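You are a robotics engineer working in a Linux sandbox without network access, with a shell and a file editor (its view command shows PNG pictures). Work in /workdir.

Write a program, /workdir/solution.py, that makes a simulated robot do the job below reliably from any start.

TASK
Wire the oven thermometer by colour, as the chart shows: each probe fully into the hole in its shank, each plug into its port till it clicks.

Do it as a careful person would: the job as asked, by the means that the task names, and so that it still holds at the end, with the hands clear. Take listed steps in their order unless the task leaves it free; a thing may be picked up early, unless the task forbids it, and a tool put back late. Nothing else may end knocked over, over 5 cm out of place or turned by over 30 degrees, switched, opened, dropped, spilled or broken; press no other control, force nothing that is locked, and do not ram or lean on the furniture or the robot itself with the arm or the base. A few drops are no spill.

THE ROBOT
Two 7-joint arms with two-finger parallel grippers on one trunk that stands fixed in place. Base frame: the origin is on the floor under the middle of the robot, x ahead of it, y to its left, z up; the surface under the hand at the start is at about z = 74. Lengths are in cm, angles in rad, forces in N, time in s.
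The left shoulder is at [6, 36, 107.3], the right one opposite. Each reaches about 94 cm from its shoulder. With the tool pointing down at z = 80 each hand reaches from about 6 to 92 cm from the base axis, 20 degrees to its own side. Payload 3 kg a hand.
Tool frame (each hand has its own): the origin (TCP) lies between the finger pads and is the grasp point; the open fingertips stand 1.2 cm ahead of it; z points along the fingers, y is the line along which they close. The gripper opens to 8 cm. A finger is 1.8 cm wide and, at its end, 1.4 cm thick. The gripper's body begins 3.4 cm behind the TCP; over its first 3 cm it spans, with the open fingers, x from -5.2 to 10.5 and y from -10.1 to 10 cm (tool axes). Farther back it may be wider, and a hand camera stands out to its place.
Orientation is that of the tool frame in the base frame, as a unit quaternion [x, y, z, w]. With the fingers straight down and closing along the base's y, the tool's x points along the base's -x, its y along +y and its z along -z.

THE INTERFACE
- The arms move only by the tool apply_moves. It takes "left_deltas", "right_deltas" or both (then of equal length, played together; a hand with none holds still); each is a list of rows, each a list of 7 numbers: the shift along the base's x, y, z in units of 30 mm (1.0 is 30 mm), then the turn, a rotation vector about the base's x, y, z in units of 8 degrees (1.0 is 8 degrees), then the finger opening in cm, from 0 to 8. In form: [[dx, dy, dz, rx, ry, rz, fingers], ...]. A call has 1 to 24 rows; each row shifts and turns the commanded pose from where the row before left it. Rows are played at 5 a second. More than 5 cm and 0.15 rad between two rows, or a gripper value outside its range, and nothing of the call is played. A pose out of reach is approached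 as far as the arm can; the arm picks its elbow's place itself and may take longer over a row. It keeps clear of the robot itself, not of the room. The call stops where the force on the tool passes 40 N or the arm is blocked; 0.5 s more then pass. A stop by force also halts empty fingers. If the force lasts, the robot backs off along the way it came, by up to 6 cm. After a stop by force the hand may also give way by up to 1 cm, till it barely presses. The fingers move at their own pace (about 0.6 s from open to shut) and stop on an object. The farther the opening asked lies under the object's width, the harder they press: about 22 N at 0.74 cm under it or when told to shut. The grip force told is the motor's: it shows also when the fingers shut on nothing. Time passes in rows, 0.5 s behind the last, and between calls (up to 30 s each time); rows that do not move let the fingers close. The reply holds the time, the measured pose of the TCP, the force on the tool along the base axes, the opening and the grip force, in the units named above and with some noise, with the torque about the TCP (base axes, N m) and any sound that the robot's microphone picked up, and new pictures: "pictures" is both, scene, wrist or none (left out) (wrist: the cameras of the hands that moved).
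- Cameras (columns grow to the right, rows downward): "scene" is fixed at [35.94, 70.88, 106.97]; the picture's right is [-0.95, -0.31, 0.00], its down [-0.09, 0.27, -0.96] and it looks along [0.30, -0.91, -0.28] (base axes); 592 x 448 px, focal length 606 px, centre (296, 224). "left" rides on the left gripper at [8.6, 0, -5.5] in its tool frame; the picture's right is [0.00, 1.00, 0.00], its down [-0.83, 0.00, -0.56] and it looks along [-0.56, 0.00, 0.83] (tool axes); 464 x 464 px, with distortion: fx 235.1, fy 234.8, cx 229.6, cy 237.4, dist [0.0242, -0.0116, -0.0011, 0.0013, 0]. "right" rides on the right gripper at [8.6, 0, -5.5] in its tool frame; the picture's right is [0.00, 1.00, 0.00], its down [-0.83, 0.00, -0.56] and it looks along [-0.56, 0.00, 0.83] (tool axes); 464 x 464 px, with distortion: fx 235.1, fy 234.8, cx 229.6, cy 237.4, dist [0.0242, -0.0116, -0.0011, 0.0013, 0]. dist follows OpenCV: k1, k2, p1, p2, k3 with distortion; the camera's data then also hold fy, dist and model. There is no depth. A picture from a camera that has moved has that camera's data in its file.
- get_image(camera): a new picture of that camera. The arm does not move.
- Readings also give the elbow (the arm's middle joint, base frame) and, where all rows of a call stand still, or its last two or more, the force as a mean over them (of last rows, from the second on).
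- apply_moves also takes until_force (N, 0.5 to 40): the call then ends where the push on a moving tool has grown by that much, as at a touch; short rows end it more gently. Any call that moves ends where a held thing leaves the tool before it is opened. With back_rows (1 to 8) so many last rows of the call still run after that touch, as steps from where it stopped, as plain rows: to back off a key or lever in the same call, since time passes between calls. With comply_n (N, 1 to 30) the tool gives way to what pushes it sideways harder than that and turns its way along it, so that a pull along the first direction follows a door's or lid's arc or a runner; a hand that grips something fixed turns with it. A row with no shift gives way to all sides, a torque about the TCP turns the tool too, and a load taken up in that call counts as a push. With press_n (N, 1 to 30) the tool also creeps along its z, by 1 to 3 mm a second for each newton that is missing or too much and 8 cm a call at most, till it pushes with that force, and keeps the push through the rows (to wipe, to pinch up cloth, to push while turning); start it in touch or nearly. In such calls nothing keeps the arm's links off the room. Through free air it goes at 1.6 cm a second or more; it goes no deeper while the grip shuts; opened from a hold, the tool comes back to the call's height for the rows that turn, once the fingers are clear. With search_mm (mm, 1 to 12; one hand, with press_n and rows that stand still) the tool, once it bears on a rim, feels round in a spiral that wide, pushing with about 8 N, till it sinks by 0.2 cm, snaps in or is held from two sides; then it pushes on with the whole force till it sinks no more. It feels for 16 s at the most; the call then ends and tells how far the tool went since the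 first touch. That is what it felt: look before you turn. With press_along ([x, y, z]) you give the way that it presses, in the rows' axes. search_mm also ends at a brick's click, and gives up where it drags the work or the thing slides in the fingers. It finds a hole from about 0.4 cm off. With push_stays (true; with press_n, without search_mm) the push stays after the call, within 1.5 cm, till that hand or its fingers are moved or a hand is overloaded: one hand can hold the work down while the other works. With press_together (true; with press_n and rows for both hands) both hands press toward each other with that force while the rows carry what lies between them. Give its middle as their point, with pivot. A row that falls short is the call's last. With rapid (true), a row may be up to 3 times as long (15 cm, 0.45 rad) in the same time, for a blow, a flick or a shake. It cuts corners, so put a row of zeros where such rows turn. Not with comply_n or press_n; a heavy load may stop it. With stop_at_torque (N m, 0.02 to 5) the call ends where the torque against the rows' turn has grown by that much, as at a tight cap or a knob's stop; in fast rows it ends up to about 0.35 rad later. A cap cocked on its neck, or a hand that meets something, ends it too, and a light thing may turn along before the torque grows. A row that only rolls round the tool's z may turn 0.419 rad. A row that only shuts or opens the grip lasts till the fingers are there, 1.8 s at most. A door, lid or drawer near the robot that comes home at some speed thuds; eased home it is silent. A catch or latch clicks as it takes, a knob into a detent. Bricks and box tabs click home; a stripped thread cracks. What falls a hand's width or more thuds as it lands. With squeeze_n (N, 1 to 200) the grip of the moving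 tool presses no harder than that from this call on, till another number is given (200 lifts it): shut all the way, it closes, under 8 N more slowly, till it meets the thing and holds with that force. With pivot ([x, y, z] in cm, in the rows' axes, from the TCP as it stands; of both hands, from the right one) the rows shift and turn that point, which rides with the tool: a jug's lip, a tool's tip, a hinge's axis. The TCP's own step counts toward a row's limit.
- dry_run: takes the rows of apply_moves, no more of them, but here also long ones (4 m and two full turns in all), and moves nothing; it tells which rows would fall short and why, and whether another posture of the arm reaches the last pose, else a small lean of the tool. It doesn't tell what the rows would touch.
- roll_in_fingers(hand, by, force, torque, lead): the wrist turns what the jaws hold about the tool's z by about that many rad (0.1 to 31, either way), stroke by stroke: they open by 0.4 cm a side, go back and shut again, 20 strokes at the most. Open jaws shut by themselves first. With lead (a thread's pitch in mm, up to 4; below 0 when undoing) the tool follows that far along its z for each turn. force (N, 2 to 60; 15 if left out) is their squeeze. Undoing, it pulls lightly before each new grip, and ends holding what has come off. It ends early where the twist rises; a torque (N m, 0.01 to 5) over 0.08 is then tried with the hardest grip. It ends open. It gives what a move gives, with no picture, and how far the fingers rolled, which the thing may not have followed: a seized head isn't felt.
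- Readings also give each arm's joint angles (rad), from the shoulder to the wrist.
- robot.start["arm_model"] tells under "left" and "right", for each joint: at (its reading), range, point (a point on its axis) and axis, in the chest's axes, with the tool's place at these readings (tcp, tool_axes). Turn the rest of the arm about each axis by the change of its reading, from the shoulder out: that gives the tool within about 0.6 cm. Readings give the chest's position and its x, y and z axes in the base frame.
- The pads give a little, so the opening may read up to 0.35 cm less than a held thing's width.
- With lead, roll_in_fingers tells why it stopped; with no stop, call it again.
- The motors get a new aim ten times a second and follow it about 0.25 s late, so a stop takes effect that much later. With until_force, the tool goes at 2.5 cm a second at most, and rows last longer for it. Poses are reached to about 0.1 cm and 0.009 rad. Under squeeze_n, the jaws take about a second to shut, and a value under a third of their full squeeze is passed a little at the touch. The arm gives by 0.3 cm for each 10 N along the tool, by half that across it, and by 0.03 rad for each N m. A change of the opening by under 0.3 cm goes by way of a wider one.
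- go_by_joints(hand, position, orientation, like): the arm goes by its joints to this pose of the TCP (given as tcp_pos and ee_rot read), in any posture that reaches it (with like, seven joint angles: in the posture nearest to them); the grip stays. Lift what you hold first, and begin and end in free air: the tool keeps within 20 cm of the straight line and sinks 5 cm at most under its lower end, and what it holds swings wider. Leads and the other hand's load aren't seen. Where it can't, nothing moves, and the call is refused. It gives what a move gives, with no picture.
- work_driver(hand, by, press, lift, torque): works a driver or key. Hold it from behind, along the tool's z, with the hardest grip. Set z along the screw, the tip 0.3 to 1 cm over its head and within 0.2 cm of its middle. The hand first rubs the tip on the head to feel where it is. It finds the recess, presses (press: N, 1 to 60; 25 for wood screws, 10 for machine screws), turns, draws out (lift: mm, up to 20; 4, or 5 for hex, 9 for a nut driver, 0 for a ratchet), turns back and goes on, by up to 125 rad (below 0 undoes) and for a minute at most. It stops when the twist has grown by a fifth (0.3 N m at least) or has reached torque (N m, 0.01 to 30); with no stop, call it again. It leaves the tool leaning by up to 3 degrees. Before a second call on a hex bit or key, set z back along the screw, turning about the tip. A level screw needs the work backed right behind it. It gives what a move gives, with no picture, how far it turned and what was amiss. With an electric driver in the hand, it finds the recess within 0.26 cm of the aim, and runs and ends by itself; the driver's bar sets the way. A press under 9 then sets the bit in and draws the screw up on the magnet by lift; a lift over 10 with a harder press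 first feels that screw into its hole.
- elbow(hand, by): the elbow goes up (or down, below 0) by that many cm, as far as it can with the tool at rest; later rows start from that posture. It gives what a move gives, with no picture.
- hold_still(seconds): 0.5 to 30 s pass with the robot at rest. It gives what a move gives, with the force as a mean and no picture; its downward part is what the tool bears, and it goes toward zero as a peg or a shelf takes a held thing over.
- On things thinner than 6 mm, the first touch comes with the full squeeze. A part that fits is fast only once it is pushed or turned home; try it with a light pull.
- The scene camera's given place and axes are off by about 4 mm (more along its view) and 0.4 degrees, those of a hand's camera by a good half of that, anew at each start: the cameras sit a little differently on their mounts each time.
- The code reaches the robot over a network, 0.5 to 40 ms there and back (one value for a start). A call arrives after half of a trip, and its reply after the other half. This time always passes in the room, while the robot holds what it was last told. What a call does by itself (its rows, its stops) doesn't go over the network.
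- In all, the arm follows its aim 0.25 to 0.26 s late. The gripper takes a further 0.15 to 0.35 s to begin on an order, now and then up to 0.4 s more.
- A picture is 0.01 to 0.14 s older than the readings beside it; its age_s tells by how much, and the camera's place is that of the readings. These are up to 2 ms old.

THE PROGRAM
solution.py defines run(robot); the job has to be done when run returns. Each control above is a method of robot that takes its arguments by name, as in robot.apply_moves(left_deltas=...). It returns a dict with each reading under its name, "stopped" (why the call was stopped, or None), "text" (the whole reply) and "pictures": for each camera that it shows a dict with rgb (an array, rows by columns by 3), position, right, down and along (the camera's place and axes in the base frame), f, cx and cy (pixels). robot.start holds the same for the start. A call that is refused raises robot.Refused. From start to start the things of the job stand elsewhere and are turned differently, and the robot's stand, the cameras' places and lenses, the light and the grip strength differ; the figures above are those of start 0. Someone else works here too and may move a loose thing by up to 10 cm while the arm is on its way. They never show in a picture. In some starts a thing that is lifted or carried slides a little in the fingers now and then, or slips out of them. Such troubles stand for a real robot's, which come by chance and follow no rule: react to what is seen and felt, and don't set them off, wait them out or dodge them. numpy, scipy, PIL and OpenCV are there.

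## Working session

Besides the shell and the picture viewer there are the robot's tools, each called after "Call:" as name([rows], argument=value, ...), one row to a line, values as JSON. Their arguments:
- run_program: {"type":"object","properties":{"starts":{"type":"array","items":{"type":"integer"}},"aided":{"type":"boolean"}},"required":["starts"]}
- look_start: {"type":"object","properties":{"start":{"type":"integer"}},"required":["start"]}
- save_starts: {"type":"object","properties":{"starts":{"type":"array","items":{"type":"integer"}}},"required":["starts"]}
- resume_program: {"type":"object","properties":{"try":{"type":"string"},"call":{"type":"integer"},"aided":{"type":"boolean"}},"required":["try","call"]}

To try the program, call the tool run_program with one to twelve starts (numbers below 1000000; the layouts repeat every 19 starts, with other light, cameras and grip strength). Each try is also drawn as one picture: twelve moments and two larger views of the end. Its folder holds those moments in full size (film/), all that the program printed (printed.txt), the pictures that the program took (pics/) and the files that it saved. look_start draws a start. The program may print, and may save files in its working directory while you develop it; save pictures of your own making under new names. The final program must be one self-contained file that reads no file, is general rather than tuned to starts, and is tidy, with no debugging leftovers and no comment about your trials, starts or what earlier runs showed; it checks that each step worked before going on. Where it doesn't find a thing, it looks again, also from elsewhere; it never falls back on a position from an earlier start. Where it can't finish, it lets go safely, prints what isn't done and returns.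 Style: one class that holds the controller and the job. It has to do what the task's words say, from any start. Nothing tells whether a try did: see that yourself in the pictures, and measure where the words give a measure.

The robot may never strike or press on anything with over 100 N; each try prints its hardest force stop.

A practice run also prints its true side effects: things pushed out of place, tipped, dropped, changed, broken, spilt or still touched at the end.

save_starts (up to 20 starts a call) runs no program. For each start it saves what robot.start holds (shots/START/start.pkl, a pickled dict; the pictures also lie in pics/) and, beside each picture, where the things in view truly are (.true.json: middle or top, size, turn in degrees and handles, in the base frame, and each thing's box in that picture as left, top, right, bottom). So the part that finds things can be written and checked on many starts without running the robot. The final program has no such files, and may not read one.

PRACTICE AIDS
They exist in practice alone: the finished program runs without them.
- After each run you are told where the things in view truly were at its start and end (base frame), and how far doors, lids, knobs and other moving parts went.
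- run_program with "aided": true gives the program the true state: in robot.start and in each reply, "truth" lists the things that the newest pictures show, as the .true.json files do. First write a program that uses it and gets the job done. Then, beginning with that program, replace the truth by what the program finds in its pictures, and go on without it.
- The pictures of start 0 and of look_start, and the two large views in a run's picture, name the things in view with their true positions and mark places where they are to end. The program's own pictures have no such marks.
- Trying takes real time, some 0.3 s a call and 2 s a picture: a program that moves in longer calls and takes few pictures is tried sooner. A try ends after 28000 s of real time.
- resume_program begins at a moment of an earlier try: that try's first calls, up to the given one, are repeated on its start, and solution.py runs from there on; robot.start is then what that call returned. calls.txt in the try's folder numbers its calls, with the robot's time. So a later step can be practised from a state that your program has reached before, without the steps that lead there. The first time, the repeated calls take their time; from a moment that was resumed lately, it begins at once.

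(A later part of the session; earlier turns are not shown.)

```bash
cd /workdir && cat src/a_head.py src/b_vision.py
```

```text
"""Wires an oven thermometer by colour: the four probes into their shanks, then the four plugs into their ports.

Probes and plugs ("pegs") lie flat. A hand takes one leaning back by 45 degrees and sets it in leaning forward by
45 degrees, after the other hand's camera has seen from the side how it sits in the fingers. A peg that cannot be
taken so where it lies is first pinched from above and laid down in a free place.
Lengths are in cm, angles in degrees, forces in N.
"""
import itertools
from types import SimpleNamespace

import cv2
import numpy as np
from scipy.optimize import least_squares
from scipy.spatial.distance import cdist
from scipy.spatial.transform import Rotation

HANDS = ("left", "right")
SIDE = {"left": 1, "right": -1}
COLOURS = ("red", "yellow", "green", "blue")
KINDS = ("probe", "plug")
UP = np.array([0.0, 0.0, 1.0])

# A peg is placed by its shoulder (where the metal meets the grip) and by the way that its tip points.
METAL = {"probe": 3.6, "plug": 1.4}
GRIP = {"probe": 4.0, "plug": 2.6}
RELIEF = 1.0
RADIUS, METAL_RADIUS = 0.62, 0.16
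CORD = 42.0

PORT_HEIGHT, PORT_PITCH, PORT_RADIUS = 3.2, 3.1, 1.17
HOLE_HEIGHT, HOLE_PITCH, HOLE_RADIUS, RING_RADIUS = 5.9, 6.8, 0.28, 0.43
TIE_HEIGHT, TIE_DISTANCE = 4.3, 6.9

# The hand camera's place and its axes (right, down, along) in the tool frame.
CAMERA_PLACE = np.array([8.6, 0.0, -5.5])
CAMERA_AXES = np.array([[0.0, -0.8274, -0.5616], [1.0, 0.0, 0.0], [0.0, -0.5616, 0.8274]])


# ---------------------------------------------------------------------------------------------------- geometry

def unit(v):
    v = np.asarray(v, float)
    return v / np.maximum(np.linalg.norm(v, axis=-1, keepdims=True), 1e-9)


def distance(a, b):
    return float(np.linalg.norm(np.asarray(a, float) - b))


def heading(yaw):
    yaw = np.radians(yaw)
    return np.stack([np.cos(yaw), np.sin(yaw), np.zeros_like(yaw)], -1)


def yaw_of(v):
    return float(np.degrees(np.arctan2(v[1], v[0])))


def wrapped(angle):
    return (angle + 180) % 360 - 180


def trust(change, error):
    """The share of a measured change to believe, given the measurement's usual error."""
    return change ** 2 / (change ** 2 + error ** 2)


def tool_axes(yaw, tilt):
    """The tool's axes when the fingers lean by `tilt` from straight down toward the heading `yaw`."""
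    ahead, sin, cos = heading(yaw), np.sin(np.radians(tilt)), np.cos(np.radians(tilt))
    x, z = -ahead * cos - UP * sin, ahead * sin - UP * cos
    return np.column_stack([x, np.cross(z, x), z])


def level_grid(middle, reach, step):
    """Points of the level square around `middle`; rows run along y and columns along x."""
    count = int(round(reach / step))
    x, y = np.meshgrid(np.arange(-count, count + 1) * step, np.arange(-count, count + 1) * step)
    return np.asarray(middle, float) + np.stack([x, y, np.zeros_like(x)], -1)


# ------------------------------------------------------------------------------------------------------ pictures

def make_view(picture, tcp, axes, opening, mount):
    """A hand camera's picture with its geometry, how strongly each pixel shows each colour, and what the hand hides."""
    rgb = np.ascontiguousarray(picture["rgb"], np.float32)
    red, green, blue = np.moveaxis(np.log(cv2.GaussianBlur(rgb, (0, 0), 0.6) + 8), -1, 0)
    a, b = red - green, green - blue
    tints = {"red": (a - 0.7 * np.abs(b) - 0.15) / 0.85, "yellow": np.minimum(b - 1.5 * a, a + b - 0.3) / 0.7,
             "green": np.minimum(-a, b - 0.5 * a) / 0.8, "blue": (np.minimum(-a, -b) + 0.15) / 0.75}
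    given = Rotation.from_matrix(np.column_stack([picture[name] for name in ("right", "down", "along")]))
    view = SimpleNamespace(
        rgb=rgb, warmth=a + b, tint={colour: np.clip(tints[colour], 0, 1) for colour in COLOURS},
        tcp=tcp, tool=axes, given=given.as_matrix(), dist=np.asarray(picture.get("dist", np.zeros(5)), float),
        focal=np.array([picture["f"], picture.get("fy", picture["f"])]), centre=np.array([picture["cx"], picture["cy"]]))
    set_mount(view, mount)
    view.seen = np.ones(rgb.shape[:2], np.float32)
    body = [(x, y, -3.4) for x in (-1.9, 2.1) for y in np.linspace(-10, 10, 9)]
    for part in (body, finger_corners(opening, -1), finger_corners(opening, 1)):
        hide(view, tcp + np.array(part) @ axes.T)
    return view


def finger_corners(opening, side):
    return np.array([(x * wide, side * (opening / 2 + y), z) for x in (-1, 1)
                     for wide, y, z in ((1.0, -0.05, 1.3), (1.0, 1.55, 1.3), (1.3, 0.2, -3.4), (1.4, 2.9, -3.4))])


def hide(view, corners):
    cv2.fillConvexPoly(view.seen, cv2.convexHull(np.round(project(view, corners)).astype(np.int32)), 0)


def set_mount(view, mount):
    """Places the camera by its mount's error: a shift and a twist in the camera's own axes."""
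    view.eye = view.tcp + view.given @ (CAMERA_PLACE @ CAMERA_AXES + mount[:3])
    view.axes = view.given @ Rotation.from_rotvec(mount[3:]).as_matrix()


def project(view, points):
    local = (points - view.eye) @ view.axes
    depth = np.maximum(local[..., 2], 0.05)
    x, y = np.clip(local[..., 0] / depth, -1.6, 1.6), np.clip(local[..., 1] / depth, -1.6, 1.6)
    k1, k2, p1, p2, k3 = view.dist
    r2 = x * x + y * y
    gain = 1 + r2 * (k1 + r2 * (k2 + r2 * k3))
    bent = [x * gain + 2 * p1 * x * y + p2 * (r2 + 2 * x * x), y * gain + p1 * (r2 + 2 * y * y) + 2 * p2 * x * y]
    return view.centre + view.focal * np.stack(bent, -1)


def sample(view, image, points):
    """What `image`, a layer of the view, shows at these points; zero outside the picture."""
    pixels = project(view, points).astype(np.float32)
    rows = pixels.reshape(-1, pixels.shape[-2] if pixels.ndim > 1 else 1, 2)
    values = cv2.remap(image, rows, None, cv2.INTER_LINEAR, borderMode=cv2.BORDER_CONSTANT)
    return values.reshape(pixels.shape[:-1] + image.shape[2:])


def thin_tint(view, colour, near):
    """How strongly each pixel shows something of this colour that is no wider than a peg near this place."""
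    size = int(1.8 * view.focal[0] / distance(view.eye, near)) | 1
    tint = np.maximum(view.tint[colour], 0.3 if colour == "blue" else 0)
    return cv2.morphologyEx(tint, cv2.MORPH_TOPHAT, np.ones((size, size), np.uint8))


def ring_filter(inner, outer, step, size):
    count = int(np.ceil(size / step))
    radius = np.hypot(*np.mgrid[-count:count + 1, -count:count + 1]) * step
    ring = ((radius >= inner) & (radius <= outer)).astype(np.float32)
    return ring / ring.sum()


def peaks(score, apart, least, most):
    """Rows and columns of the highest local maxima."""
    rows, columns = np.nonzero((score >= cv2.dilate(score, np.ones((2 * apart + 1,) * 2, np.uint8))) & (score > least))
    found = []
    for i in np.argsort(-score[rows, columns]):
        if all(max(abs(rows[i] - r), abs(columns[i] - c)) > apart for r, c in found):
            found.append((rows[i], columns[i]))
        if len(found) == most:
            break
    return found


# ---------------------------------------------------------------------------------------------- ports and holes

def find_ports(view, table):
    """Searches the whole view for the row of four coloured discs; gives each colour's port, or None."""
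    step = 0.2
    grid = level_grid([*view.eye[:2], table + PORT_HEIGHT], 42, step)
    seen = sample(view, view.seen, grid)
    kernel = ring_filter(0.7, 1.0, step, 1.7) - ring_filter(1.4, 1.7, step, 1.7)
    discs = [cv2.filter2D(sample(view, view.tint[colour], grid) * seen, -1, kernel) for colour in COLOURS]
    spots = [[(grid[cell], disc[cell]) for cell in peaks(disc, 5, 0.15, 6)] for disc in discs]
    best, ports = 0, None
    for row in itertools.product(*spots):
        places = np.array([place for place, _ in row])
        middle = places.mean(0)
        way = np.linalg.svd(places - middle)[2][0]
        ideal = middle + np.outer(np.argsort(np.argsort(places @ way)) - 1.5, way) * PORT_PITCH
        score = sum(value for _, value in row)
        if np.abs(ideal - places).max() < 0.55 and score > best:
            best, ports = score, dict(zip(COLOURS, ideal))
    return ports


def fit_disc(view, colour, middle):
    """The middle of a port's disc from its rim, and the share of the rim that was clear."""
    outward = heading(np.arange(0, 360, 6.0))
    design = np.column_stack([outward[:, :2], np.ones(len(outward))])
    middle, radius, clear = middle.copy(), PORT_RADIUS, 0.0
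    for half in (0.5, 0.36, 0.33):
        points = middle + outward[:, None] * (radius + np.linspace(-half, half, 33))[:, None]
        rgb, tint = sample(view, view.rgb, points), sample(view, view.tint[colour], points)
        inside, outside = rgb[:, :3].mean(1), rgb[:, -3:].mean(1)
        contrast = inside - outside
        share = np.einsum("ntc,nc->n", rgb - outside[:, None], contrast) / ((contrast ** 2).sum(1) + 1) / rgb.shape[1]
        rim = (2 * share - 1) * half
        usable = (tint[:, :3].mean(1) > 0.3) & (contrast.max(1) > 25) & (sample(view, view.seen, points).min(1) > 0.5)
        if usable.sum() < 15:
            return middle, 0.0
        weight = usable.astype(float)
        for _ in range(6):
            shift = np.linalg.lstsq(design * weight[:, None], rim * weight, rcond=None)[0]
            error = rim - design @ shift
            weight = usable / (1 + (error / 0.05) ** 2)
        middle[:2] += shift[:2]
        radius = np.clip(radius + shift[2], PORT_RADIUS - 0.15, PORT_RADIUS + 0.15)
        clear = float(np.mean(usable & (np.abs(error) < 0.06)))
    return middle, clear


def hole_scores(view, middle, reach, step):
    """How well each point of a level square looks like a dark hole in a pale ring."""
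    count = int(round(0.62 / step))
    radius = np.hypot(*np.mgrid[-count:count + 1, -count:count + 1]) * step
    pattern = np.select([radius < HOLE_RADIUS, radius < RING_RADIUS], [0, 1], 0.3).astype(np.float32)
    pattern = cv2.GaussianBlur(pattern, (0, 0), 0.065 / step)
    grid = level_grid(middle, reach + count * step, step)
    green = np.ascontiguousarray(sample(view, view.rgb, grid)[..., 1])
    grid = grid[count:-count, count:-count]
    return grid, cv2.matchTemplate(green, pattern, cv2.TM_CCOEFF_NORMED) * (sample(view, view.seen, grid) > 0.5)


def fit_hole(view, guess, reach):
    """The middle of the hole nearest to the guess, and how well it matches."""
    step = 0.04
    grid, score = hole_scores(view, guess, reach, step)
    row, column = np.array(np.unravel_index(score[1:-1, 1:-1].argmax(), score[1:-1, 1:-1].shape)) + 1
    shift = [np.clip(0.5 * (low - high) / min(low - 2 * top + high, -1e-6), -1, 1) for low, top, high
             in (score[row, column - 1:column + 2], score[row - 1:row + 2, column])]
    return grid[row, column] + step * np.array([*shift, 0]), float(score[row, column])


def hole_spots(view, middle, reach):
    """Places on meat that look like holes, each with its score."""
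    step = 0.08
    grid, score = hole_scores(view, middle, reach, step)
    meat = cv2.filter2D(sample(view, view.tint["red"], grid), -1, ring_filter(0.6, 1.3, step, 1.3))
    score = (score * np.clip(meat / 0.12, 0, 1)).astype(np.float32)
    return [(grid[cell], score[cell]) for cell in peaks(score, 6, 0.3, 18)]


def ties_shown(view, holes, back):
    """How plainly a tie of each colour shows on the shanks with these holes, if their bones point along `back`."""
    ties = holes + back * TIE_DISTANCE + UP * (TIE_HEIGHT - HOLE_HEIGHT)
    band = (ties[:, None, None] + np.linspace(-1.5, 1.5, 16)[:, None, None] * back
            + np.linspace(-0.8, 0.8, 7)[:, None] * np.cross(UP, back))
    return {colour: sample(view, view.tint[colour], band).mean(2).max(1) for colour in COLOURS}


def find_holes(view, table, ports):
    """Finds the row of four holes beside the thermometer; gives each colour's hole, by its shank's tie, or None."""
    near = np.array([*np.mean(list(ports.values()), 0)[:2], table + HOLE_HEIGHT])
    spots = [spot for spot in hole_spots(view, near, 28) if distance(spot[0], near) > 6.5][:14]
    best, holes = 0, None
    for row in itertools.combinations(spots, 4):
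        places = np.array([place for place, _ in row])
        middle = places.mean(0)
        way = np.linalg.svd(places - middle)[2][0]
        ideal = middle + np.outer(np.argsort(np.argsort(places @ way)) - 1.5, way) * HOLE_PITCH
        total = sum(value for _, value in row) - 0.3 * np.abs(ideal - places).max()
        if np.abs(ideal - places).max() < 1.0 and total > best:
            best, holes, across = total, places, way
    if holes is None:
        return None
    options = []
    for back in (np.cross(UP, across), np.cross(across, UP)):
        shown = ties_shown(view, holes, back)
        for order in itertools.permutations(range(4)):
            values = [shown[colour][i] for colour, i in zip(COLOURS, order)]
            options.append((sum(values), min(values), order))
    _, weakest, order = max(options)
    return {colour: holes[i] for colour, i in zip(COLOURS, order)} if weakest > 0.2 else None


def find_moved_hole(view, colour, near, back):
    """Searches around `near` for the hole of the shank with this tie. Meat is reddish, so red ties count for less."""
    for place, score in hole_spots(view, near, 13):
        shown = [ties_shown(view, place[None], heading(yaw_of(back) + turn)) for turn in range(-24, 25, 8)]
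        ties = {tie: max(one[tie][0] for one in shown) * (0.35 if tie == "red" else 1) for tie in COLOURS}
        if score > 0.55 and max(ties, key=ties.get) == colour and ties[colour] > 0.2:
            return place
    return near


# ---------------------------------------------------------------------------------------------------------- pegs

def peg_rating(view, colour, kind, shoulders, ways, margin):
    """How well each pose's outline parts the colour from its surroundings: about 1 at the best, 0 for nothing."""
    length = GRIP[kind]
    shoulders, ways = shoulders[:, None], ways[:, None]
    ray = unit(shoulders - ways * length / 2 - view.eye)
    side = unit(np.cross(ways, ray))
    deep = np.cross(side, ways)
    lengthwise = ways / np.maximum((deep * ray).sum(-1, keepdims=True), 0.4)
    tint = view.tint[colour]

    def contrast(points, outward):
        return (sample(view, tint, points - outward * margin) - sample(view, tint, points + outward * margin)).mean(1)

    def face(end, sign, offsets):
        offsets = np.array(offsets)[:, None]
        bulge = -sign * np.sign(((end - view.eye) * ways).sum(-1, keepdims=True)) * np.sqrt(RADIUS ** 2 - offsets ** 2)
        return end + side * offsets + deep * bulge

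    spine = shoulders - ways * np.linspace(0.3, length - 0.3, 6)[:, None]
    flanks = np.array([contrast(spine + sign * side * RADIUS, sign * side) for sign in (-1, 1)])
    front = contrast(face(shoulders, 1, [-0.4, -0.25, 0.25, 0.4]), lengthwise)
    rear = face(shoulders - ways * length, -1, [-0.47, 0.47])
    beyond = np.array([0.5, 0.8, 1.1])[:, None]
    relief = sample(view, tint, shoulders - ways * (length + beyond)) - sample(view, tint, shoulders + ways * beyond)
    longer = sample(view, tint, np.concatenate([shoulders - ways * (length + 1.05) + side * [[-0.33], [0.33]],
                                                shoulders + ways * 0.9 + side * [[-0.33], [0.33]]], 1))
    return (0.22 * flanks.mean(0) + 0.28 * flanks.min(0) + 0.22 * front + 0.16 * contrast(rear, -lengthwise)
            + 0.12 * relief.mean(1) - 0.45 * longer.reshape(-1, 2, 2).min(2).sum(1))


def edge_rating(view, colour, kind, shoulders, ways, margin):
    """How sharp the picture is along each pose's flanks, of grip and metal, where the first pose's aren't hidden."""
    shoulders, ways = shoulders[:, None], ways[:, None]
    side = unit(np.cross(ways, shoulders - view.eye))
    margin = max(margin - 0.1, 0.8 * distance(shoulders[0, 0], view.eye) / view.focal[0])
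    spine = shoulders - ways * np.linspace(0.15, GRIP[kind] - 0.15, 16)[:, None]
    metal = shoulders + ways * np.linspace(0.4, METAL[kind] - 0.4, 10)[:, None]

    def sharpness(points, outward):
        inner, outer = (np.sqrt(sample(view, view.rgb, points + outward * by)) for by in (-margin, margin))
        step = np.linalg.norm(inner - outer, axis=-1)
        return step / (step + 3) * (sample(view, view.seen, points[0] + outward[0] * 0.1) > 0.5)

    rating = 0
    for outward in (side, -side):
        flank = spine + outward * (RADIUS - 0.02)
        inner, outer = (sample(view, view.tint[colour], flank + outward * by) for by in (-margin - 0.1, margin + 0.15))
        rating += (np.clip(2.5 * inner, 0, 1) * np.clip(1.3 - 2 * outer, 0, 1) * sharpness(flank, outward)).mean(1)
        rating += 0.8 * sharpness(metal + outward * METAL_RADIUS, outward).mean(1)
    return rating / 2


def refine_peg(views, peg, freedoms, spread, rate=peg_rating):
    """Moves the peg by ever smaller random steps to where the views rate it best.

    Each freedom is a pair: a shift, and a turn (rotation vector) about the middle of the grip."""
    shifts, turns = (np.array(part, float) for part in zip(*freedoms))
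    chance = np.random.default_rng(0)
    half = GRIP[peg.kind] / 2
    middle, way = peg.shoulder - peg.way * half, peg.way
    for size in spread * 0.72 ** np.arange(9):
        steps = chance.normal(size=(40 * max(3, len(freedoms)), len(freedoms))) * size
        steps[0] = 0
        middles, ways = middle + steps @ shifts, Rotation.from_rotvec(steps @ turns).apply(way)
        rating = np.mean([rate(view, peg.colour, peg.kind, middles + ways * half, ways,
                               max(0.14, 0.6 * size, 0.0075 * distance(middle, view.eye))) for view in views], 0)
        top = np.argsort(-rating)[:6]
        middle, way = middles[top].mean(0), unit(ways[top].mean(0))
    return changed(peg, shoulder=middle + way * half, way=way, rating=float(rating[top].mean()))


def fit_held(own, aside, peg):
    """Places a held peg from the holding hand's view and the other hand's view from the side."""
    still, across = np.zeros(3), own.tool[:, 1]
    deep = np.cross(across, peg.way)
    in_pads = [(deep, still), (still, across * 0.4)]
    near_side = np.sign((aside.eye - own.tcp) @ across)
    hide(aside, own.tcp + finger_corners(2 * RADIUS, near_side) @ own.tool.T)
    peg = refine_peg([own, aside], peg, [(peg.way, still), *in_pads], 0.5)
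    outline = peg.rating
    peg = refine_peg([own], peg, [(peg.way, still)], 0.2)
    peg = refine_peg([own, aside], peg, [*in_pads, (across * 0.5, still), (still, deep * 0.15)], 0.13, edge_rating)
    return changed(peg, outline=outline)


def find_pegs(view, colour, height, middle, reach):
    """All that looks like a level probe or plug of this colour at this height, the best first."""
    step = 0.15
    grid = level_grid([*middle[:2], height], reach, step)
    blobs = cv2.blur(sample(view, view.tint[colour], grid) * sample(view, view.seen, grid), (7, 7))
    yaws, slides = (part.ravel() for part in np.meshgrid(np.arange(0, 360, 10.0), np.arange(-1.8, 1.9, 0.3)))
    ways, still = heading(yaws), np.zeros(3)
    level = [((1, 0, 0), still), ((0, 1, 0), still), (still, UP * 0.5)]
    found = []
    for cell in peaks(blobs, 7, 0.35, 80):
        for kind in KINDS:
            shoulders = grid[cell] + ways * (GRIP[kind] / 2 + slides)[:, None]
            rating = peg_rating(view, colour, kind, shoulders, ways, 0.35)
            best = rating.argmax()
            if rating[best] > 0.3:
                found.append(SimpleNamespace(colour=colour, kind=kind, shoulder=shoulders[best], way=ways[best],
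                                             rating=rating[best]))
    found = sorted(found, key=lambda peg: -peg.rating)[:12]
    pegs = []
    for peg in sorted((refine_peg([view], peg, level, 0.25) for peg in found), key=lambda peg: -peg.rating):
        if all(axis_distance(other, grip_middle(peg)) > 0.9 for other in pegs):
            pegs.append(peg)
    return pegs


def cord_over(view, colour, hole, reach):
    """Whether a cord of this colour shows within this reach of the hole. A red one is not told from the meat."""
    offsets = level_grid([0, 0, 0], reach, 0.1).reshape(-1, 3)
    near = hole + offsets[np.linalg.norm(offsets, axis=1) < reach]
    return colour != "red" and np.sum(sample(view, thin_tint(view, colour, hole), near) > 0.5) > 7


def stands(view, colour, kind, socket):
    """Whether the view shows the upper part of a peg's grip over the socket. From steep above, a disc would too."""
    side = unit(np.cross(UP, socket - view.eye))
    points = (socket + side * (np.linspace(-0.8, 0.8, 9)[:, None, None] + np.array([-0.3, 0.3])[:, None])[..., None]
              + UP * (GRIP[kind] - np.linspace(0.1, 0.9, 5))[:, None])
    shown = (sample(view, view.tint[colour], points).min(1) > 0.35).mean(1).max()
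    return shown > 0.5 and unit(view.eye - socket)[2] < 0.8


def changed(peg, **fields):
    return SimpleNamespace(**{**vars(peg), **fields})


def grip_middle(peg):
    return peg.shoulder - peg.way * GRIP[peg.kind] / 2


def tip_of(peg):
    return peg.shoulder + peg.way * METAL[peg.kind]


def tail_of(peg):
    return peg.shoulder - peg.way * (GRIP[peg.kind] + RELIEF)


def axis_distance(peg, points):
    """How far the points are from the peg's axis, taken from its tip to the end of its relief."""
    along = np.clip((points - peg.shoulder) @ peg.way, -GRIP[peg.kind] - RELIEF, METAL[peg.kind])
    return np.linalg.norm(points - peg.shoulder - along[..., None] * peg.way, axis=-1)
```

```bash
cd /workdir && cat src/c_calib.py && sed -n 1,480p src/d_job.py
```

```text
# --------------------------------------------------------------------------------------------------- calibration

def port_row(middle, yaw, ranks):
    return middle + np.outer(ranks - 1.5, heading(yaw)) * PORT_PITCH


def row_pose(ports):
    """The middle and direction of the row of ports, and each colour's rank along it."""
    places = np.array([ports[colour] for colour in COLOURS])
    middle = places.mean(0)
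    way = np.linalg.svd(places - middle)[2][0]
    way = way * np.sign(way[1])
    return middle, yaw_of(way), np.argsort(np.argsort(places @ way))


def fit_mounts(views, ports, holes):
    """Finds both cameras' mounting errors together with the ports and holes, from several views with each hand.

    Gives the mounts, the ports and the holes, or None where the views do not agree."""
    middle, yaw, ranks = row_pose(ports)
    first = state = np.concatenate([np.zeros(12), middle, [yaw], *(holes[colour] for colour in COLOURS)])
    pull = np.concatenate([[0.7, 0.7, 0.7, 30, 30, 30] * 2, np.full(16, 0.02)])
    taken = [view for hand in HANDS for view in views[hand]]

    def marks(values):
        for hand, mount in zip(HANDS, values[:12].reshape(2, 6)):
            for view in views[hand]:
                set_mount(view, mount)
        return np.vstack([port_row(values[12:15], values[15], ranks), values[16:].reshape(4, 3)])

    def errors(values):
        points = marks(values)
        misses = (np.array([project(view, points) for view in taken]) - pixels)[found]
        heights = points[4:, 2] - points[0, 2] - HOLE_HEIGHT + PORT_HEIGHT
        return np.concatenate([misses.ravel(), (values - first) * pull, heights * 2])

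    for stage in range(3):
        points = marks(state)
        pixels, found = np.zeros((len(taken), 8, 2)), np.zeros((len(taken), 8), bool)
        for i, view in enumerate(taken):
            rough = (find_ports(view, points[0, 2] - PORT_HEIGHT) if stage == 0 else None) or dict(zip(COLOURS, points))
            fits = [fit_disc(view, colour, rough[colour]) for colour in COLOURS]
            fits += [fit_hole(view, hole, 1.1) for hole in points[4:]]
            pixels[i] = project(view, np.array([place for place, _ in fits]))
            steep = unit(view.eye - points)[:, 2] > 0.5
            found[i] = steep & (np.array([quality for _, quality in fits]) > [0.8] * 4 + [0.6 if stage else 2] * 4)
        if found.sum() < 2 * len(taken):
            return None
        state = least_squares(errors, state, loss="soft_l1", f_scale=0.25, x_scale=np.clip(0.2 / pull, 0, 0.5)).x
    misses = np.abs(errors(state)[:2 * found.sum()])
    if np.percentile(misses, 85) > 0.5:
        return None
    points = marks(state)
    dev("fit", found.sum(1), np.percentile(misses, [50, 85, 100]), state[:12] * np.tile([1, 1, 1, 57, 57, 57], 2))  # DEV
    return dict(zip(HANDS, state[:12].reshape(2, 6))), dict(zip(COLOURS, points[:4])), dict(zip(COLOURS, points[4:]))


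# ----------------------------------------------------------------------------------------------------- the hand

def box_points(xs, ys, zs):
    return np.array(list(itertools.product(xs, ys, zs)), float)


def finger_points(opening):
    parts = [box_points((-wide, 0, wide), side * (opening / 2 + np.array([0, thick / 2, thick])), [z])
             for side in (-1, 1) for wide, thick, z in ((0.9, 1.45, 1.2), (0.9, 1.5, -0.4), (1.1, 2.1, -1.9))]
    return np.vstack(parts)


BODY_POINTS = np.vstack([
    box_points((-1.9, 0, 1.9), np.linspace(-10.1, 10.1, 25), [-3.4]),
    box_points((-2.7, 2.7), np.linspace(-10.1, 10.1, 25), [-5.0]),
    box_points((-3.2, 3.2), np.linspace(-10.1, 10.1, 21), (-7.0, -9.0)),
    box_points((-5.2, -4), (-1.5, 0, 1.5), (-4.5, -6.3, -8.1)),
    *(box_points([x], (-2.1, -0.7, 0.7, 2.1), [z]) for x, z in ((9.6, -4.9), (11, -6.9), (7.6, -6.2), (5.5, -7))),
    *(heading(np.arange(0, 360, 20.0)) * 6 - UP * z for z in (12, 15, 18, 21, 24, 27))])


def hand_points(pose, opening, carried=()):
    return pose[0] + np.vstack([finger_points(opening), BODY_POINTS, *carried]) @ tool_axes(pose[1], pose[2]).T


def other_hand(hand):
    return HANDS[1 - HANDS.index(hand)]


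def wrist_turns_to(hand, yaw):
    return -185 < yaw * SIDE[hand] < 90


def between(start, end, share):
    """A pose is the TCP's place, its yaw and its tilt."""
    return tuple(a + share * (b - a) for a, b in zip(start, end))


def at_height(pose, height):
    return np.array([*pose[0][:2], height]), pose[1], pose[2]


def in_tool(peg, tcp, axes):
    return changed(peg, shoulder=(peg.shoulder - tcp) @ axes, way=peg.way @ axes)


def box_distance(points, middle, back, half):
    """Signed distance to a level box whose first axis lies along `back`."""
    local = np.abs((points - middle) @ np.column_stack([back, np.cross(UP, back), UP])) - half
    return np.linalg.norm(np.maximum(local, 0), axis=-1) + np.minimum(local.max(-1), 0)


def segment_distance(points, start, end):
    span = end - start
    share = np.clip((points - start) @ span / (span @ span + 1e-9), 0, 1)
    return np.linalg.norm(points - start - share[..., None] * span, axis=-1)


# ------------------------------------------------------------------------------------------------------- the job

class Wiring:
    LEAN = 45
    OPEN = 2.5
    TAKE_BEHIND = {"probe": 3.0, "plug": 1.9}
    HOVER = 4.0
    SLACK = 2.5
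    MAP_STEP = 0.25

    def __init__(self, robot):
        self.robot = robot
        self.reading = robot.start
        self.opening = {hand: 8.0 for hand in HANDS}
        self.yaw = {hand: 0.0 for hand in HANDS}
        self.mount = {hand: np.zeros(6) for hand in HANDS}
        self.table = 74.0
        self.ports = self.holes = None
        self.seated = {}
        self.lying = {}
        self.taken = None
        self.failed_pinches = []
        self.snapped = False
        self.map_grid = self.clutter = self.cords = self.clutter_gap = self.cord_gap = None

    # ------------------------------------------------------------------------------------------------ moving

    def tcp(self, hand):
        return np.array(self.reading[hand + "_tcp_pos"], float)

    def axes(self, hand):
        return Rotation.from_quat(self.reading[hand + "_ee_rot"]).as_matrix()

    def pose(self, hand):
        """The TCP's place, its yaw (counted on past half a turn) and its tilt."""
        axes = self.axes(hand)
        yaw = self.yaw[hand] + wrapped(yaw_of(axes[:, 1]) - 90 - self.yaw[hand])
        return self.tcp(hand), yaw, float(np.degrees(np.arctan2(axes[:, 2] @ heading(yaw), -axes[2, 2])))

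    def rows(self, hand, poses, step, turn):
        """Rows that lead from where the hand is through these poses."""
        last, place, axes = self.pose(hand), self.tcp(hand), self.axes(hand)
        rows = []
        for pose in poses:
            angle = np.hypot(pose[1] - last[1], pose[2] - last[2])
            count = int(np.ceil(max(distance(pose[0], last[0]) / step, angle / turn, 1)))
            for share in np.arange(1, count + 1) / count:
                next_place, yaw, tilt = between(last, pose, share)
                next_axes = tool_axes(yaw, tilt)
                turn_by = Rotation.from_matrix(next_axes @ axes.T).as_rotvec(degrees=True)
                rows.append([float(v) for v in (*(next_place - place) / 3, *turn_by / 8, self.opening[hand])])
                place, axes = next_place, next_axes
            last = pose
        return rows

    def send(self, hand, rows, **options):
        self.reading = self.robot.apply_moves(**{hand + "_deltas": rows}, **options)
        self.yaw[hand] = self.pose(hand)[1]
        self.snapped = self.snapped or any("heard" in line and "snap" in line for line in self.reading["text"].split("\n"))
        return self.reading

    def rest(self, hand, count=1, **options):
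        return self.send(hand, [[0.0] * 6 + [float(self.opening[hand])]] * count, **options)

    def move(self, hand, *poses, step=2.6, turn=7.0, **options):
        """Goes through the poses; tells whether the hand arrived."""
        rows = self.rows(hand, poses, step, turn)
        for first in range(0, len(rows), 22):
            if self.send(hand, rows[first:first + 22], **options)["stopped"]:
                "until_force" in options or dev("stopped", hand, poses[-1], self.tcp(hand), self.reading["stopped"][:160])  # DEV
                return False
        place, yaw, tilt = self.pose(hand)
        if not (distance(place, poses[-1][0]) < 0.6 and np.hypot(yaw - poses[-1][1], tilt - poses[-1][2]) < 4):  # DEV
            dev("short", hand, poses[-1], self.pose(hand), self.reading[hand + "_joint angles"])  # DEV
        return distance(place, poses[-1][0]) < 0.6 and np.hypot(yaw - poses[-1][1], tilt - poses[-1][2]) < 4

    def shift(self, hand, by, **options):
        place, yaw, tilt = self.pose(hand)
        return self.move(hand, (place + by, yaw, tilt), **options)

    def grip(self, hand, opening, **options):
        self.opening[hand] = opening
        return self.rest(hand, 2, **options)[hand + "_grip_width"]

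    def holds(self, hand):
        return self.opening[hand] == 0 and self.reading[hand + "_grip_width"] > 0.12

    def force(self, hand):
        return np.array(self.reading[hand + "_contact_force"], float)

    def high(self, pose):
        """The pose raised to the height at which the hand and what it holds pass over everything."""
        return at_height(pose, max(pose[0][2], self.table + 17.5))

    def way_to(self, hand, pose):
        return [self.high(self.pose(hand)), self.high(pose), pose]

    def travel(self, hand, pose, **options):
        self.park(other_hand(hand))
        return self.move(hand, *self.way_to(hand, pose), **options)

    def reaches(self, hand, poses):
        for step in (10, 20, 40):
            rows = self.rows(hand, poses, step, 3 * step)
            if len(rows) <= 24:
                break
        try:
            text = self.robot.dry_run(**{hand + "_deltas": rows})["text"]
        except self.robot.Refused:
            return False
        if "every row is in reach" not in text:  # DEV
            dev("unreached", hand, poses[-1], text[:230])  # DEV
        return "every row is in reach" in text

    def within_arm(self, hand, pose):
        """A quick test of whether the arm is long enough for the pose."""
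        shoulder = np.array(self.robot.start["chest position"]) + [6, 36 * SIDE[hand], 0]
        axes = tool_axes(pose[1], pose[2])
        wrist = pose[0] - 20.7 * axes[:, 2]
        back = shoulder - wrist
        level = back - axes[:, 2] * (back @ axes[:, 2])
        return 27 < np.linalg.norm(back - 8.8 * unit(level)) < 70

    def park(self, hand):
        """Takes the hand out of the other's way, with the arm in the posture it had at the start."""
        middle = self.row()[0] if self.ports else np.array([58.0, 0, 0])
        place = np.array([52, middle[1] + 33 * SIDE[hand], self.table + 27])
        if distance(self.tcp(hand), place) < 2:
            return
        self.move(hand, *self.way_to(hand, (place, 0, 0)))
        home = self.robot.start[hand + "_joint angles"]
        if np.abs(np.subtract(self.reading[hand + "_joint angles"], home)).max() > 1.3:
            dev("posture", hand, self.reading[hand + "_joint angles"])  # DEV
            try:
                self.reading = self.robot.go_by_joints(hand=hand, position=[float(v) for v in place],
                                                       orientation=[0.0, 1.0, 0.0, 0.0], like=list(home))
                self.yaw[hand] = 0.0
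            except self.robot.Refused:
                pass

    # ----------------------------------------------------------------------------------------------- looking

    def look(self, hand):
        reply = self.rest(hand, pictures="wrist")
        dev_view(self, hand, reply)  # DEV
        return make_view(reply["pictures"][hand], self.tcp(hand), self.axes(hand), reply[hand + "_grip_width"],
                         self.mount[hand])

    def view_pose(self, hand, target, yaw, tilt, away):
        """The pose that has the target a little above the picture's middle, leaning otherwise if out of reach."""
        poses = []
        for lean in tilt + np.array(sorted(range(-20, 46, 3), key=lambda ease: abs(ease - 1))) - 1:
            axes = tool_axes(yaw, lean)
            sight = axes @ CAMERA_AXES @ unit([0, -0.12, 1])
            poses.append((target - sight * away - axes @ CAMERA_PLACE, yaw, lean))
        fit = (pose for pose in poses if self.within_arm(hand, pose) and self.within_arm(hand, self.high(pose))
               and pose[0][2] > min(poses[0][0][2] - 1, self.table + 13))
        return next(fit, None)

    def look_at(self, hand, target, yaw, tilt, away):
        poses = (self.view_pose(hand, target, turned, tilt, away) for turned in (yaw, yaw / 2, 0, -30 * SIDE[hand]))
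        pose = next((pose for pose in poses if pose), None)
        if pose:
            self.travel(hand, pose)
        return self.look(hand)

    def row(self):
        """The middle of the row of ports, and the level direction from the thermometer's display toward it."""
        middle, yaw, _ = row_pose(self.ports)
        return middle, heading(yaw - 90)

    def tin(self):
        """The middle of the row of holes, and the level direction from the holes toward the bones."""
        middle, yaw, _ = row_pose(self.holes)
        return middle, heading(yaw - 90)

    def socket(self, colour, kind):
        return (self.holes if kind == "probe" else self.ports)[colour]

    def find_thermometer(self):
        for hand in HANDS:
            view = make_view(self.robot.start["pictures"][hand], self.tcp(hand), self.axes(hand), 8, self.mount[hand])
            self.ports = self.ports or find_ports(view, self.table)
        for hand in HANDS:
            for x, y in ((60, 8), (48, 16), (66, 22)):
                if not self.ports:
                    view = self.look_at(hand, np.array([x, y * SIDE[hand], self.table]), 0, -15, 32)
                    self.ports = find_ports(view, self.table)
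        return bool(self.ports)

    def calibrate(self):
        """Looks at ports and holes from several sides with both hands, to place them and the cameras exactly."""
        views = {hand: [] for hand in HANDS}
        holes = None
        for hand in HANDS:
            for yaw, tilt, away in ((0, -12, 21), (-70, -34, 22), (-100, 0, 20), (-40, 15, 19), (30, 10, 21),
                                    (55, -35, 22)):
                middle, back = self.row()
                view = self.look_at(hand, middle + back * (2 if tilt < -20 else 5), yaw * SIDE[hand], tilt, away)
                views[hand].append(view)
                if not holes:
                    self.ports = find_ports(view, self.table) or self.ports
                    holes = find_holes(view, self.table, self.ports)
        fit = holes and fit_mounts(views, self.ports, holes)
        if fit:
            self.mount, self.ports, self.holes = fit
            self.table = self.row()[0][2] - PORT_HEIGHT
            dev_calibrated(self)  # DEV
        return bool(fit)

    def update_sockets(self, view):
        """Places the ports and the free holes anew from a view from above; tells whether all were seen."""
        ports = find_ports(view, self.table) or self.ports
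        fits = [fit_disc(view, colour, ports[colour]) for colour in COLOURS]
        clear = np.array([quality > 0.5 for _, quality in fits])
        if clear.sum() >= 2:
            _, _, ranks = row_pose(ports)
            design = np.column_stack([np.ones(4), ranks - 1.5])
            weight = np.array([quality ** 4 for _, quality in fits]) * clear
            middle, way = np.linalg.lstsq(design * weight[:, None],
                                          np.array([place for place, _ in fits]) * weight[:, None], rcond=None)[0]
            self.ports = dict(zip(COLOURS, port_row(middle, yaw_of(way), ranks)))
        seen = clear.sum() >= 2
        for colour in COLOURS:
            if (colour, "probe") not in self.seated:
                place, quality = fit_hole(view, self.holes[colour], 1.8)
                if quality <= 0.55:
                    place, quality = fit_hole(view, find_moved_hole(view, colour, self.holes[colour], self.tin()[1]), 0.5)
                seen = seen and quality > 0.55
                if quality > 0.55:
                    self.holes[colour] = place
        return seen

    def check_sockets(self, hand):
        for yaw, away in ((0, 22), (-35, 24), (30, 30)):
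            middle, back = self.row()
            view = self.look_at(hand, middle + back * 4, yaw * SIDE[hand], -14, away)
            if self.update_sockets(view):
                return True
        return False

    def update_map(self, view):
        """Notes where the view shows something other than the bare table: bulky clutter, and cords or pegs."""
        if self.map_grid is None:
            self.map_grid = level_grid([*self.row()[0][:2], self.table + 0.3], 60, self.MAP_STEP)
            self.clutter = np.zeros(self.map_grid.shape[:2], bool)
            self.cords = np.zeros((*self.clutter.shape, len(COLOURS)), bool)
        grid = self.map_grid
        seen = (sample(view, view.seen, grid) > 0.99) & (unit(view.eye - grid)[..., 2] > 0.55)
        warmth = cv2.GaussianBlur(sample(view, view.warmth, grid), (0, 0), 1.5)
        tints = np.stack([sample(view, view.tint[colour], grid) for colour in COLOURS], -1)
        tint = tints.max(-1)
        foreign = seen & ((warmth < 0.25 * np.median(warmth[seen])) | (tint > 0.5))
        bulky = cv2.morphologyEx(foreign.astype(np.uint8), cv2.MORPH_OPEN, np.ones((10, 10), np.uint8)) > 0
        thin = cv2.morphologyEx(tint, cv2.MORPH_TOPHAT, np.ones((9, 9), np.uint8)) > 0.14
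        self.clutter[seen], self.cords[seen] = bulky[seen], (thin[..., None] & (tints == tint[..., None]))[seen]
        self.clutter &= self.known_distance(grid + UP) > 5.5
        self.clutter_gap, self.cord_gap = (cv2.distanceTransform((~mask).astype(np.uint8), cv2.DIST_L2, 5) * self.MAP_STEP
                                           for mask in (self.clutter, self.cords.any(-1)))

    def on_map(self, layer, points):
        cells = np.clip(np.round((points - self.map_grid[0, 0]) / self.MAP_STEP).astype(int), 0, len(layer) - 1)
        return layer[cells[..., 1], cells[..., 0]]

    def look_alikes(self, colour):
        """Places of things in this colour that are no lying pegs."""
        places = [self.ports[colour], self.holes[colour] + self.tin()[1] * TIE_DISTANCE + UP * (TIE_HEIGHT - HOLE_HEIGHT)]
        return places + [self.socket(colour, kind) + UP * height for kind in KINDS if (colour, kind) in self.seated
                         for height in (1, GRIP[kind] - 0.5)]

    def note_pegs(self, view, middle, mistaken):
        """Notes the loose pegs that the view shows."""
        for key, peg in list(self.lying.items()):
            if sample(view, view.seen, peg.shoulder + np.outer([1, -5], peg.way)).min() > 0.5:
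                del self.lying[key]
        hole_middle, back = self.tin()
        for colour in COLOURS:
            if all((colour, kind) in self.seated for kind in KINDS):
                continue
            for peg in find_pegs(view, colour, self.table + RADIUS, middle, 32):
                place, key = grip_middle(peg), (colour, peg.kind)
                if (key in self.seated or (place - hole_middle) @ back > 14
                        or any(segment_distance(other, view.eye, place) < 1.5 for other in self.look_alikes(colour))
                        or any(distance(other[:2], place[:2]) < 2 for other in mistaken)
                        or sample(view, view.seen, peg.shoulder + np.outer([0.5, -GRIP[peg.kind] - 0.5], peg.way)).min() < 0.5):
                    continue
                peg.rating -= 0.25 * (self.on_map(self.clutter_gap, place) < 1) + 0.2 * (self.known_distance(place) < 0.5)
                if peg.rating > (self.lying[key].rating if key in self.lying else 0.42):
                    self.lying[key] = peg

    def search(self, hand, colour, kind, mistaken):
        """Looks over the table for the peg, first on the hand's own side, then farther afield."""
        for x, y in ((1, 20), (-10, 14), (12, 17), (3, 0), (0, 34), (0, -18)):
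            middle = np.array([self.row()[0][0] + x, self.tin()[0][1] + y * SIDE[hand], self.table])
            looker = hand if y >= 0 else other_hand(hand)
            self.opening[looker] = 8.0
            view = self.look_at(looker, middle, 0, -22, 29)
            self.update_map(view)
            self.lying.pop((colour, kind), None)
            self.note_pegs(view, middle, mistaken)
            dev_map(self, view)  # DEV
            if (colour, kind) in self.lying:
                return self.lying[colour, kind]
        return None

    def sight(self, hand, colour, kind, expected):
        """Finds the peg, first where it is expected, and places it exactly. Gives it and a view of it, or Nones."""
        mistaken = []
        for _ in range(5):
            expected = expected or self.search(hand, colour, kind, mistaken)
            if expected is None:
                break
            peg, view = self.inspect(self.nearest_hand(hand, expected), expected)
            if peg:
                self.lying[colour, kind] = peg
                self.update_map(view)
                return peg, view
            dev("mistaken", colour, kind, expected.shoulder, expected.rating)  # DEV
            mistaken.append(grip_middle(expected))
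            expected = None
        return None, None

    def nearest_hand(self, hand, peg):
        return hand if (peg.shoulder[1] - self.row()[0][1]) * SIDE[hand] > -8 else other_hand(hand)

    def inspect(self, hand, peg):
        """Places the peg exactly from near by. Gives it, or None where it isn't there, and a view of it."""
        if self.known_distance(peg.shoulder + np.outer(np.linspace(1, -GRIP[peg.kind] - 1, 5), peg.way)).min() > 0.9:
            if self.can_take(hand, peg, 0.5):
                self.opening[hand] = self.OPEN
                place, yaw, tilt = self.take_pose(peg)
                self.travel(hand, (place + UP * 4, yaw, tilt))
                view = self.look(hand)
            else:
                view = self.look_at(hand, grip_middle(peg), 0, -22, 20)
            for seen in find_pegs(view, peg.colour, self.table + RADIUS, grip_middle(peg), 12):
                if seen.kind == peg.kind and seen.rating > 0.72:
                    return seen, view
        return self.inspect_in_depth(hand, peg)

    def inspect_in_depth(self, hand, peg):
        """Places a peg that may lie on something from two views, one on either side of it."""
        middle, still = grip_middle(peg), np.zeros(3)
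        self.opening[hand] = 8.0
        views = [self.look_at(hand, middle + unit(np.cross(UP, peg.way)) * aside, 0, -25, 23) for aside in (-5, 5)]
        found = []
        for height in self.table + RADIUS + np.array([0, 0.8, 1.6, 2.4, 3.2, 4.2, 5.2, 6.2]):
            for guess in find_pegs(views[0], peg.colour, height, middle, 7)[:2]:
                free = [(axis, still) for axis in np.eye(3)] + [(still, UP * 0.5), (still, np.cross(UP, guess.way) * 0.6)]
                found += [refine_peg(views, changed(guess, kind=kind), free, 0.45) for kind in KINDS]
        best = max((one for one in found if one.kind == peg.kind), key=lambda one: one.rating, default=None)
        dev("depth", best and (best.rating, best.shoulder, best.way, dev_error(best)))  # DEV
        if best is None or best.rating < 0.5 or any(
                one.rating > best.rating + 0.05 and axis_distance(best, grip_middle(one)) < 0.8 for one in found):
            return None, views[0]
        flat = self.refit_flat(views, best)
        return (flat if flat.rating > best.rating - 0.06 else best), views[0]

    def refit_flat(self, views, peg):
        """Places the peg anew, taken to lie flat on the table near where it was."""
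        flat = changed(peg, way=unit(peg.way * [1, 1, 0]), shoulder=np.array([*peg.shoulder[:2], self.table + RADIUS]))
        still = np.zeros(3)
        return refine_peg(views, flat, [((1, 0, 0), still), ((0, 1, 0), still), (still, UP * 0.5)], 0.25)

    @staticmethod
    def intruders(view, peg, spots, start, end):
        """For spots along the peg's axis: how plainly cords and other pegs show on a patch as wide as a finger, between
        these two distances to the peg's left. The values of each patch are in rising order."""
        side = unit(np.cross(UP, peg.way))
        along = np.asarray(spots, float)[:, None, None] + np.linspace(-1.05, 1.05, 15)[:, None]
        across = np.linspace(start, end, 23)
        points = peg.shoulder + along[..., None] * peg.way + across[:, None] * side
        bulk = np.select([along > 0.5, along > -GRIP[peg.kind] - 0.6], [METAL_RADIUS, RADIUS + 0.3], 0.55)
        own = (np.abs(across) < bulk) | (along < -GRIP[peg.kind] - RELIEF)
        seen = sample(view, cv2.erode(view.seen, np.ones((7, 7), np.uint8)), points) > 0.5
        shown = [sample(view, thin_tint(view, colour, peg.shoulder), points) * (seen & ~(own & (colour == peg.colour)))
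                 for colour in COLOURS]
        return np.sort(np.max(shown, 0).reshape(len(along), -1))

    def crowding(self, view, peg, spots, opening):
        """For each spot: how plainly something else shows between pads that are this far apart."""
        return self.intruders(view, peg, spots, -opening / 2, opening / 2)[:, -6]

    def underfoot(self, view, peg, spots, opening):
        """For each spot: how plainly something wider than a cord shows where a finger would come down."""
        return np.max([self.intruders(view, peg, spots, side * opening / 2, side * (opening / 2 + 1.45))[:, -100]
                       for side in (-1, 1)], 0)

    # ---------------------------------------------------------------------------------------------- planning

    def known_distance(self, points):
        """Distance to the thermometer, the tin's rim, the shanks, the standing pegs and the chart behind the tin."""
        middle, back = self.row()
        gaps = [box_distance(points, middle - back * 1.7 - UP * 1.6, back, [3.75, 6.75, 1.6])]
        middle, back = self.tin()
        height = points[..., 2] - self.table
        outline = box_distance(points * [1, 1, 0], middle * [1, 1, 0] + back * 2.8, back, [8.6, 14.3, 50])
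        gaps.append(np.hypot(outline, np.maximum(height - 2.6, 0)) - 0.3)
        for hole in self.holes.values():
            core = hole - UP * 2.75
            gaps += [segment_distance(points, core - back * 0.9, core + back * 2.5) - 2.75,
                     segment_distance(points, core, core + back * 9) - 1.4]
        for colour, kind in self.seated:
            foot = self.socket(colour, kind)
            gaps.append(segment_distance(points, foot, foot + UP * (GRIP[kind] + RELIEF)) - RADIUS)
        gaps.append(np.maximum(13.5 + 0.15 * height - (points - middle) @ back,
                               np.abs((points - middle) @ np.cross(UP, back)) - 23))
        return np.min(gaps, 0)

    def clearance(self, pose, opening, peg, clutter=True, carried=()):
        """The least gap between the hand, with the points that it carries, and all on the table but this peg."""
        points = hand_points(pose, opening, carried)
        gap = self.known_distance(points).min()
        if clutter:
            over = np.maximum(points[:, 2] - self.table - 3.3, 0)
            gap = min(gap, np.hypot(self.on_map(self.clutter_gap, points), over).min())
        for key, other in self.lying.items():
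            if key != (peg.colour, peg.kind):
                gap = min(gap, axis_distance(other, points).min() - RADIUS + 0.3)
        return gap
```

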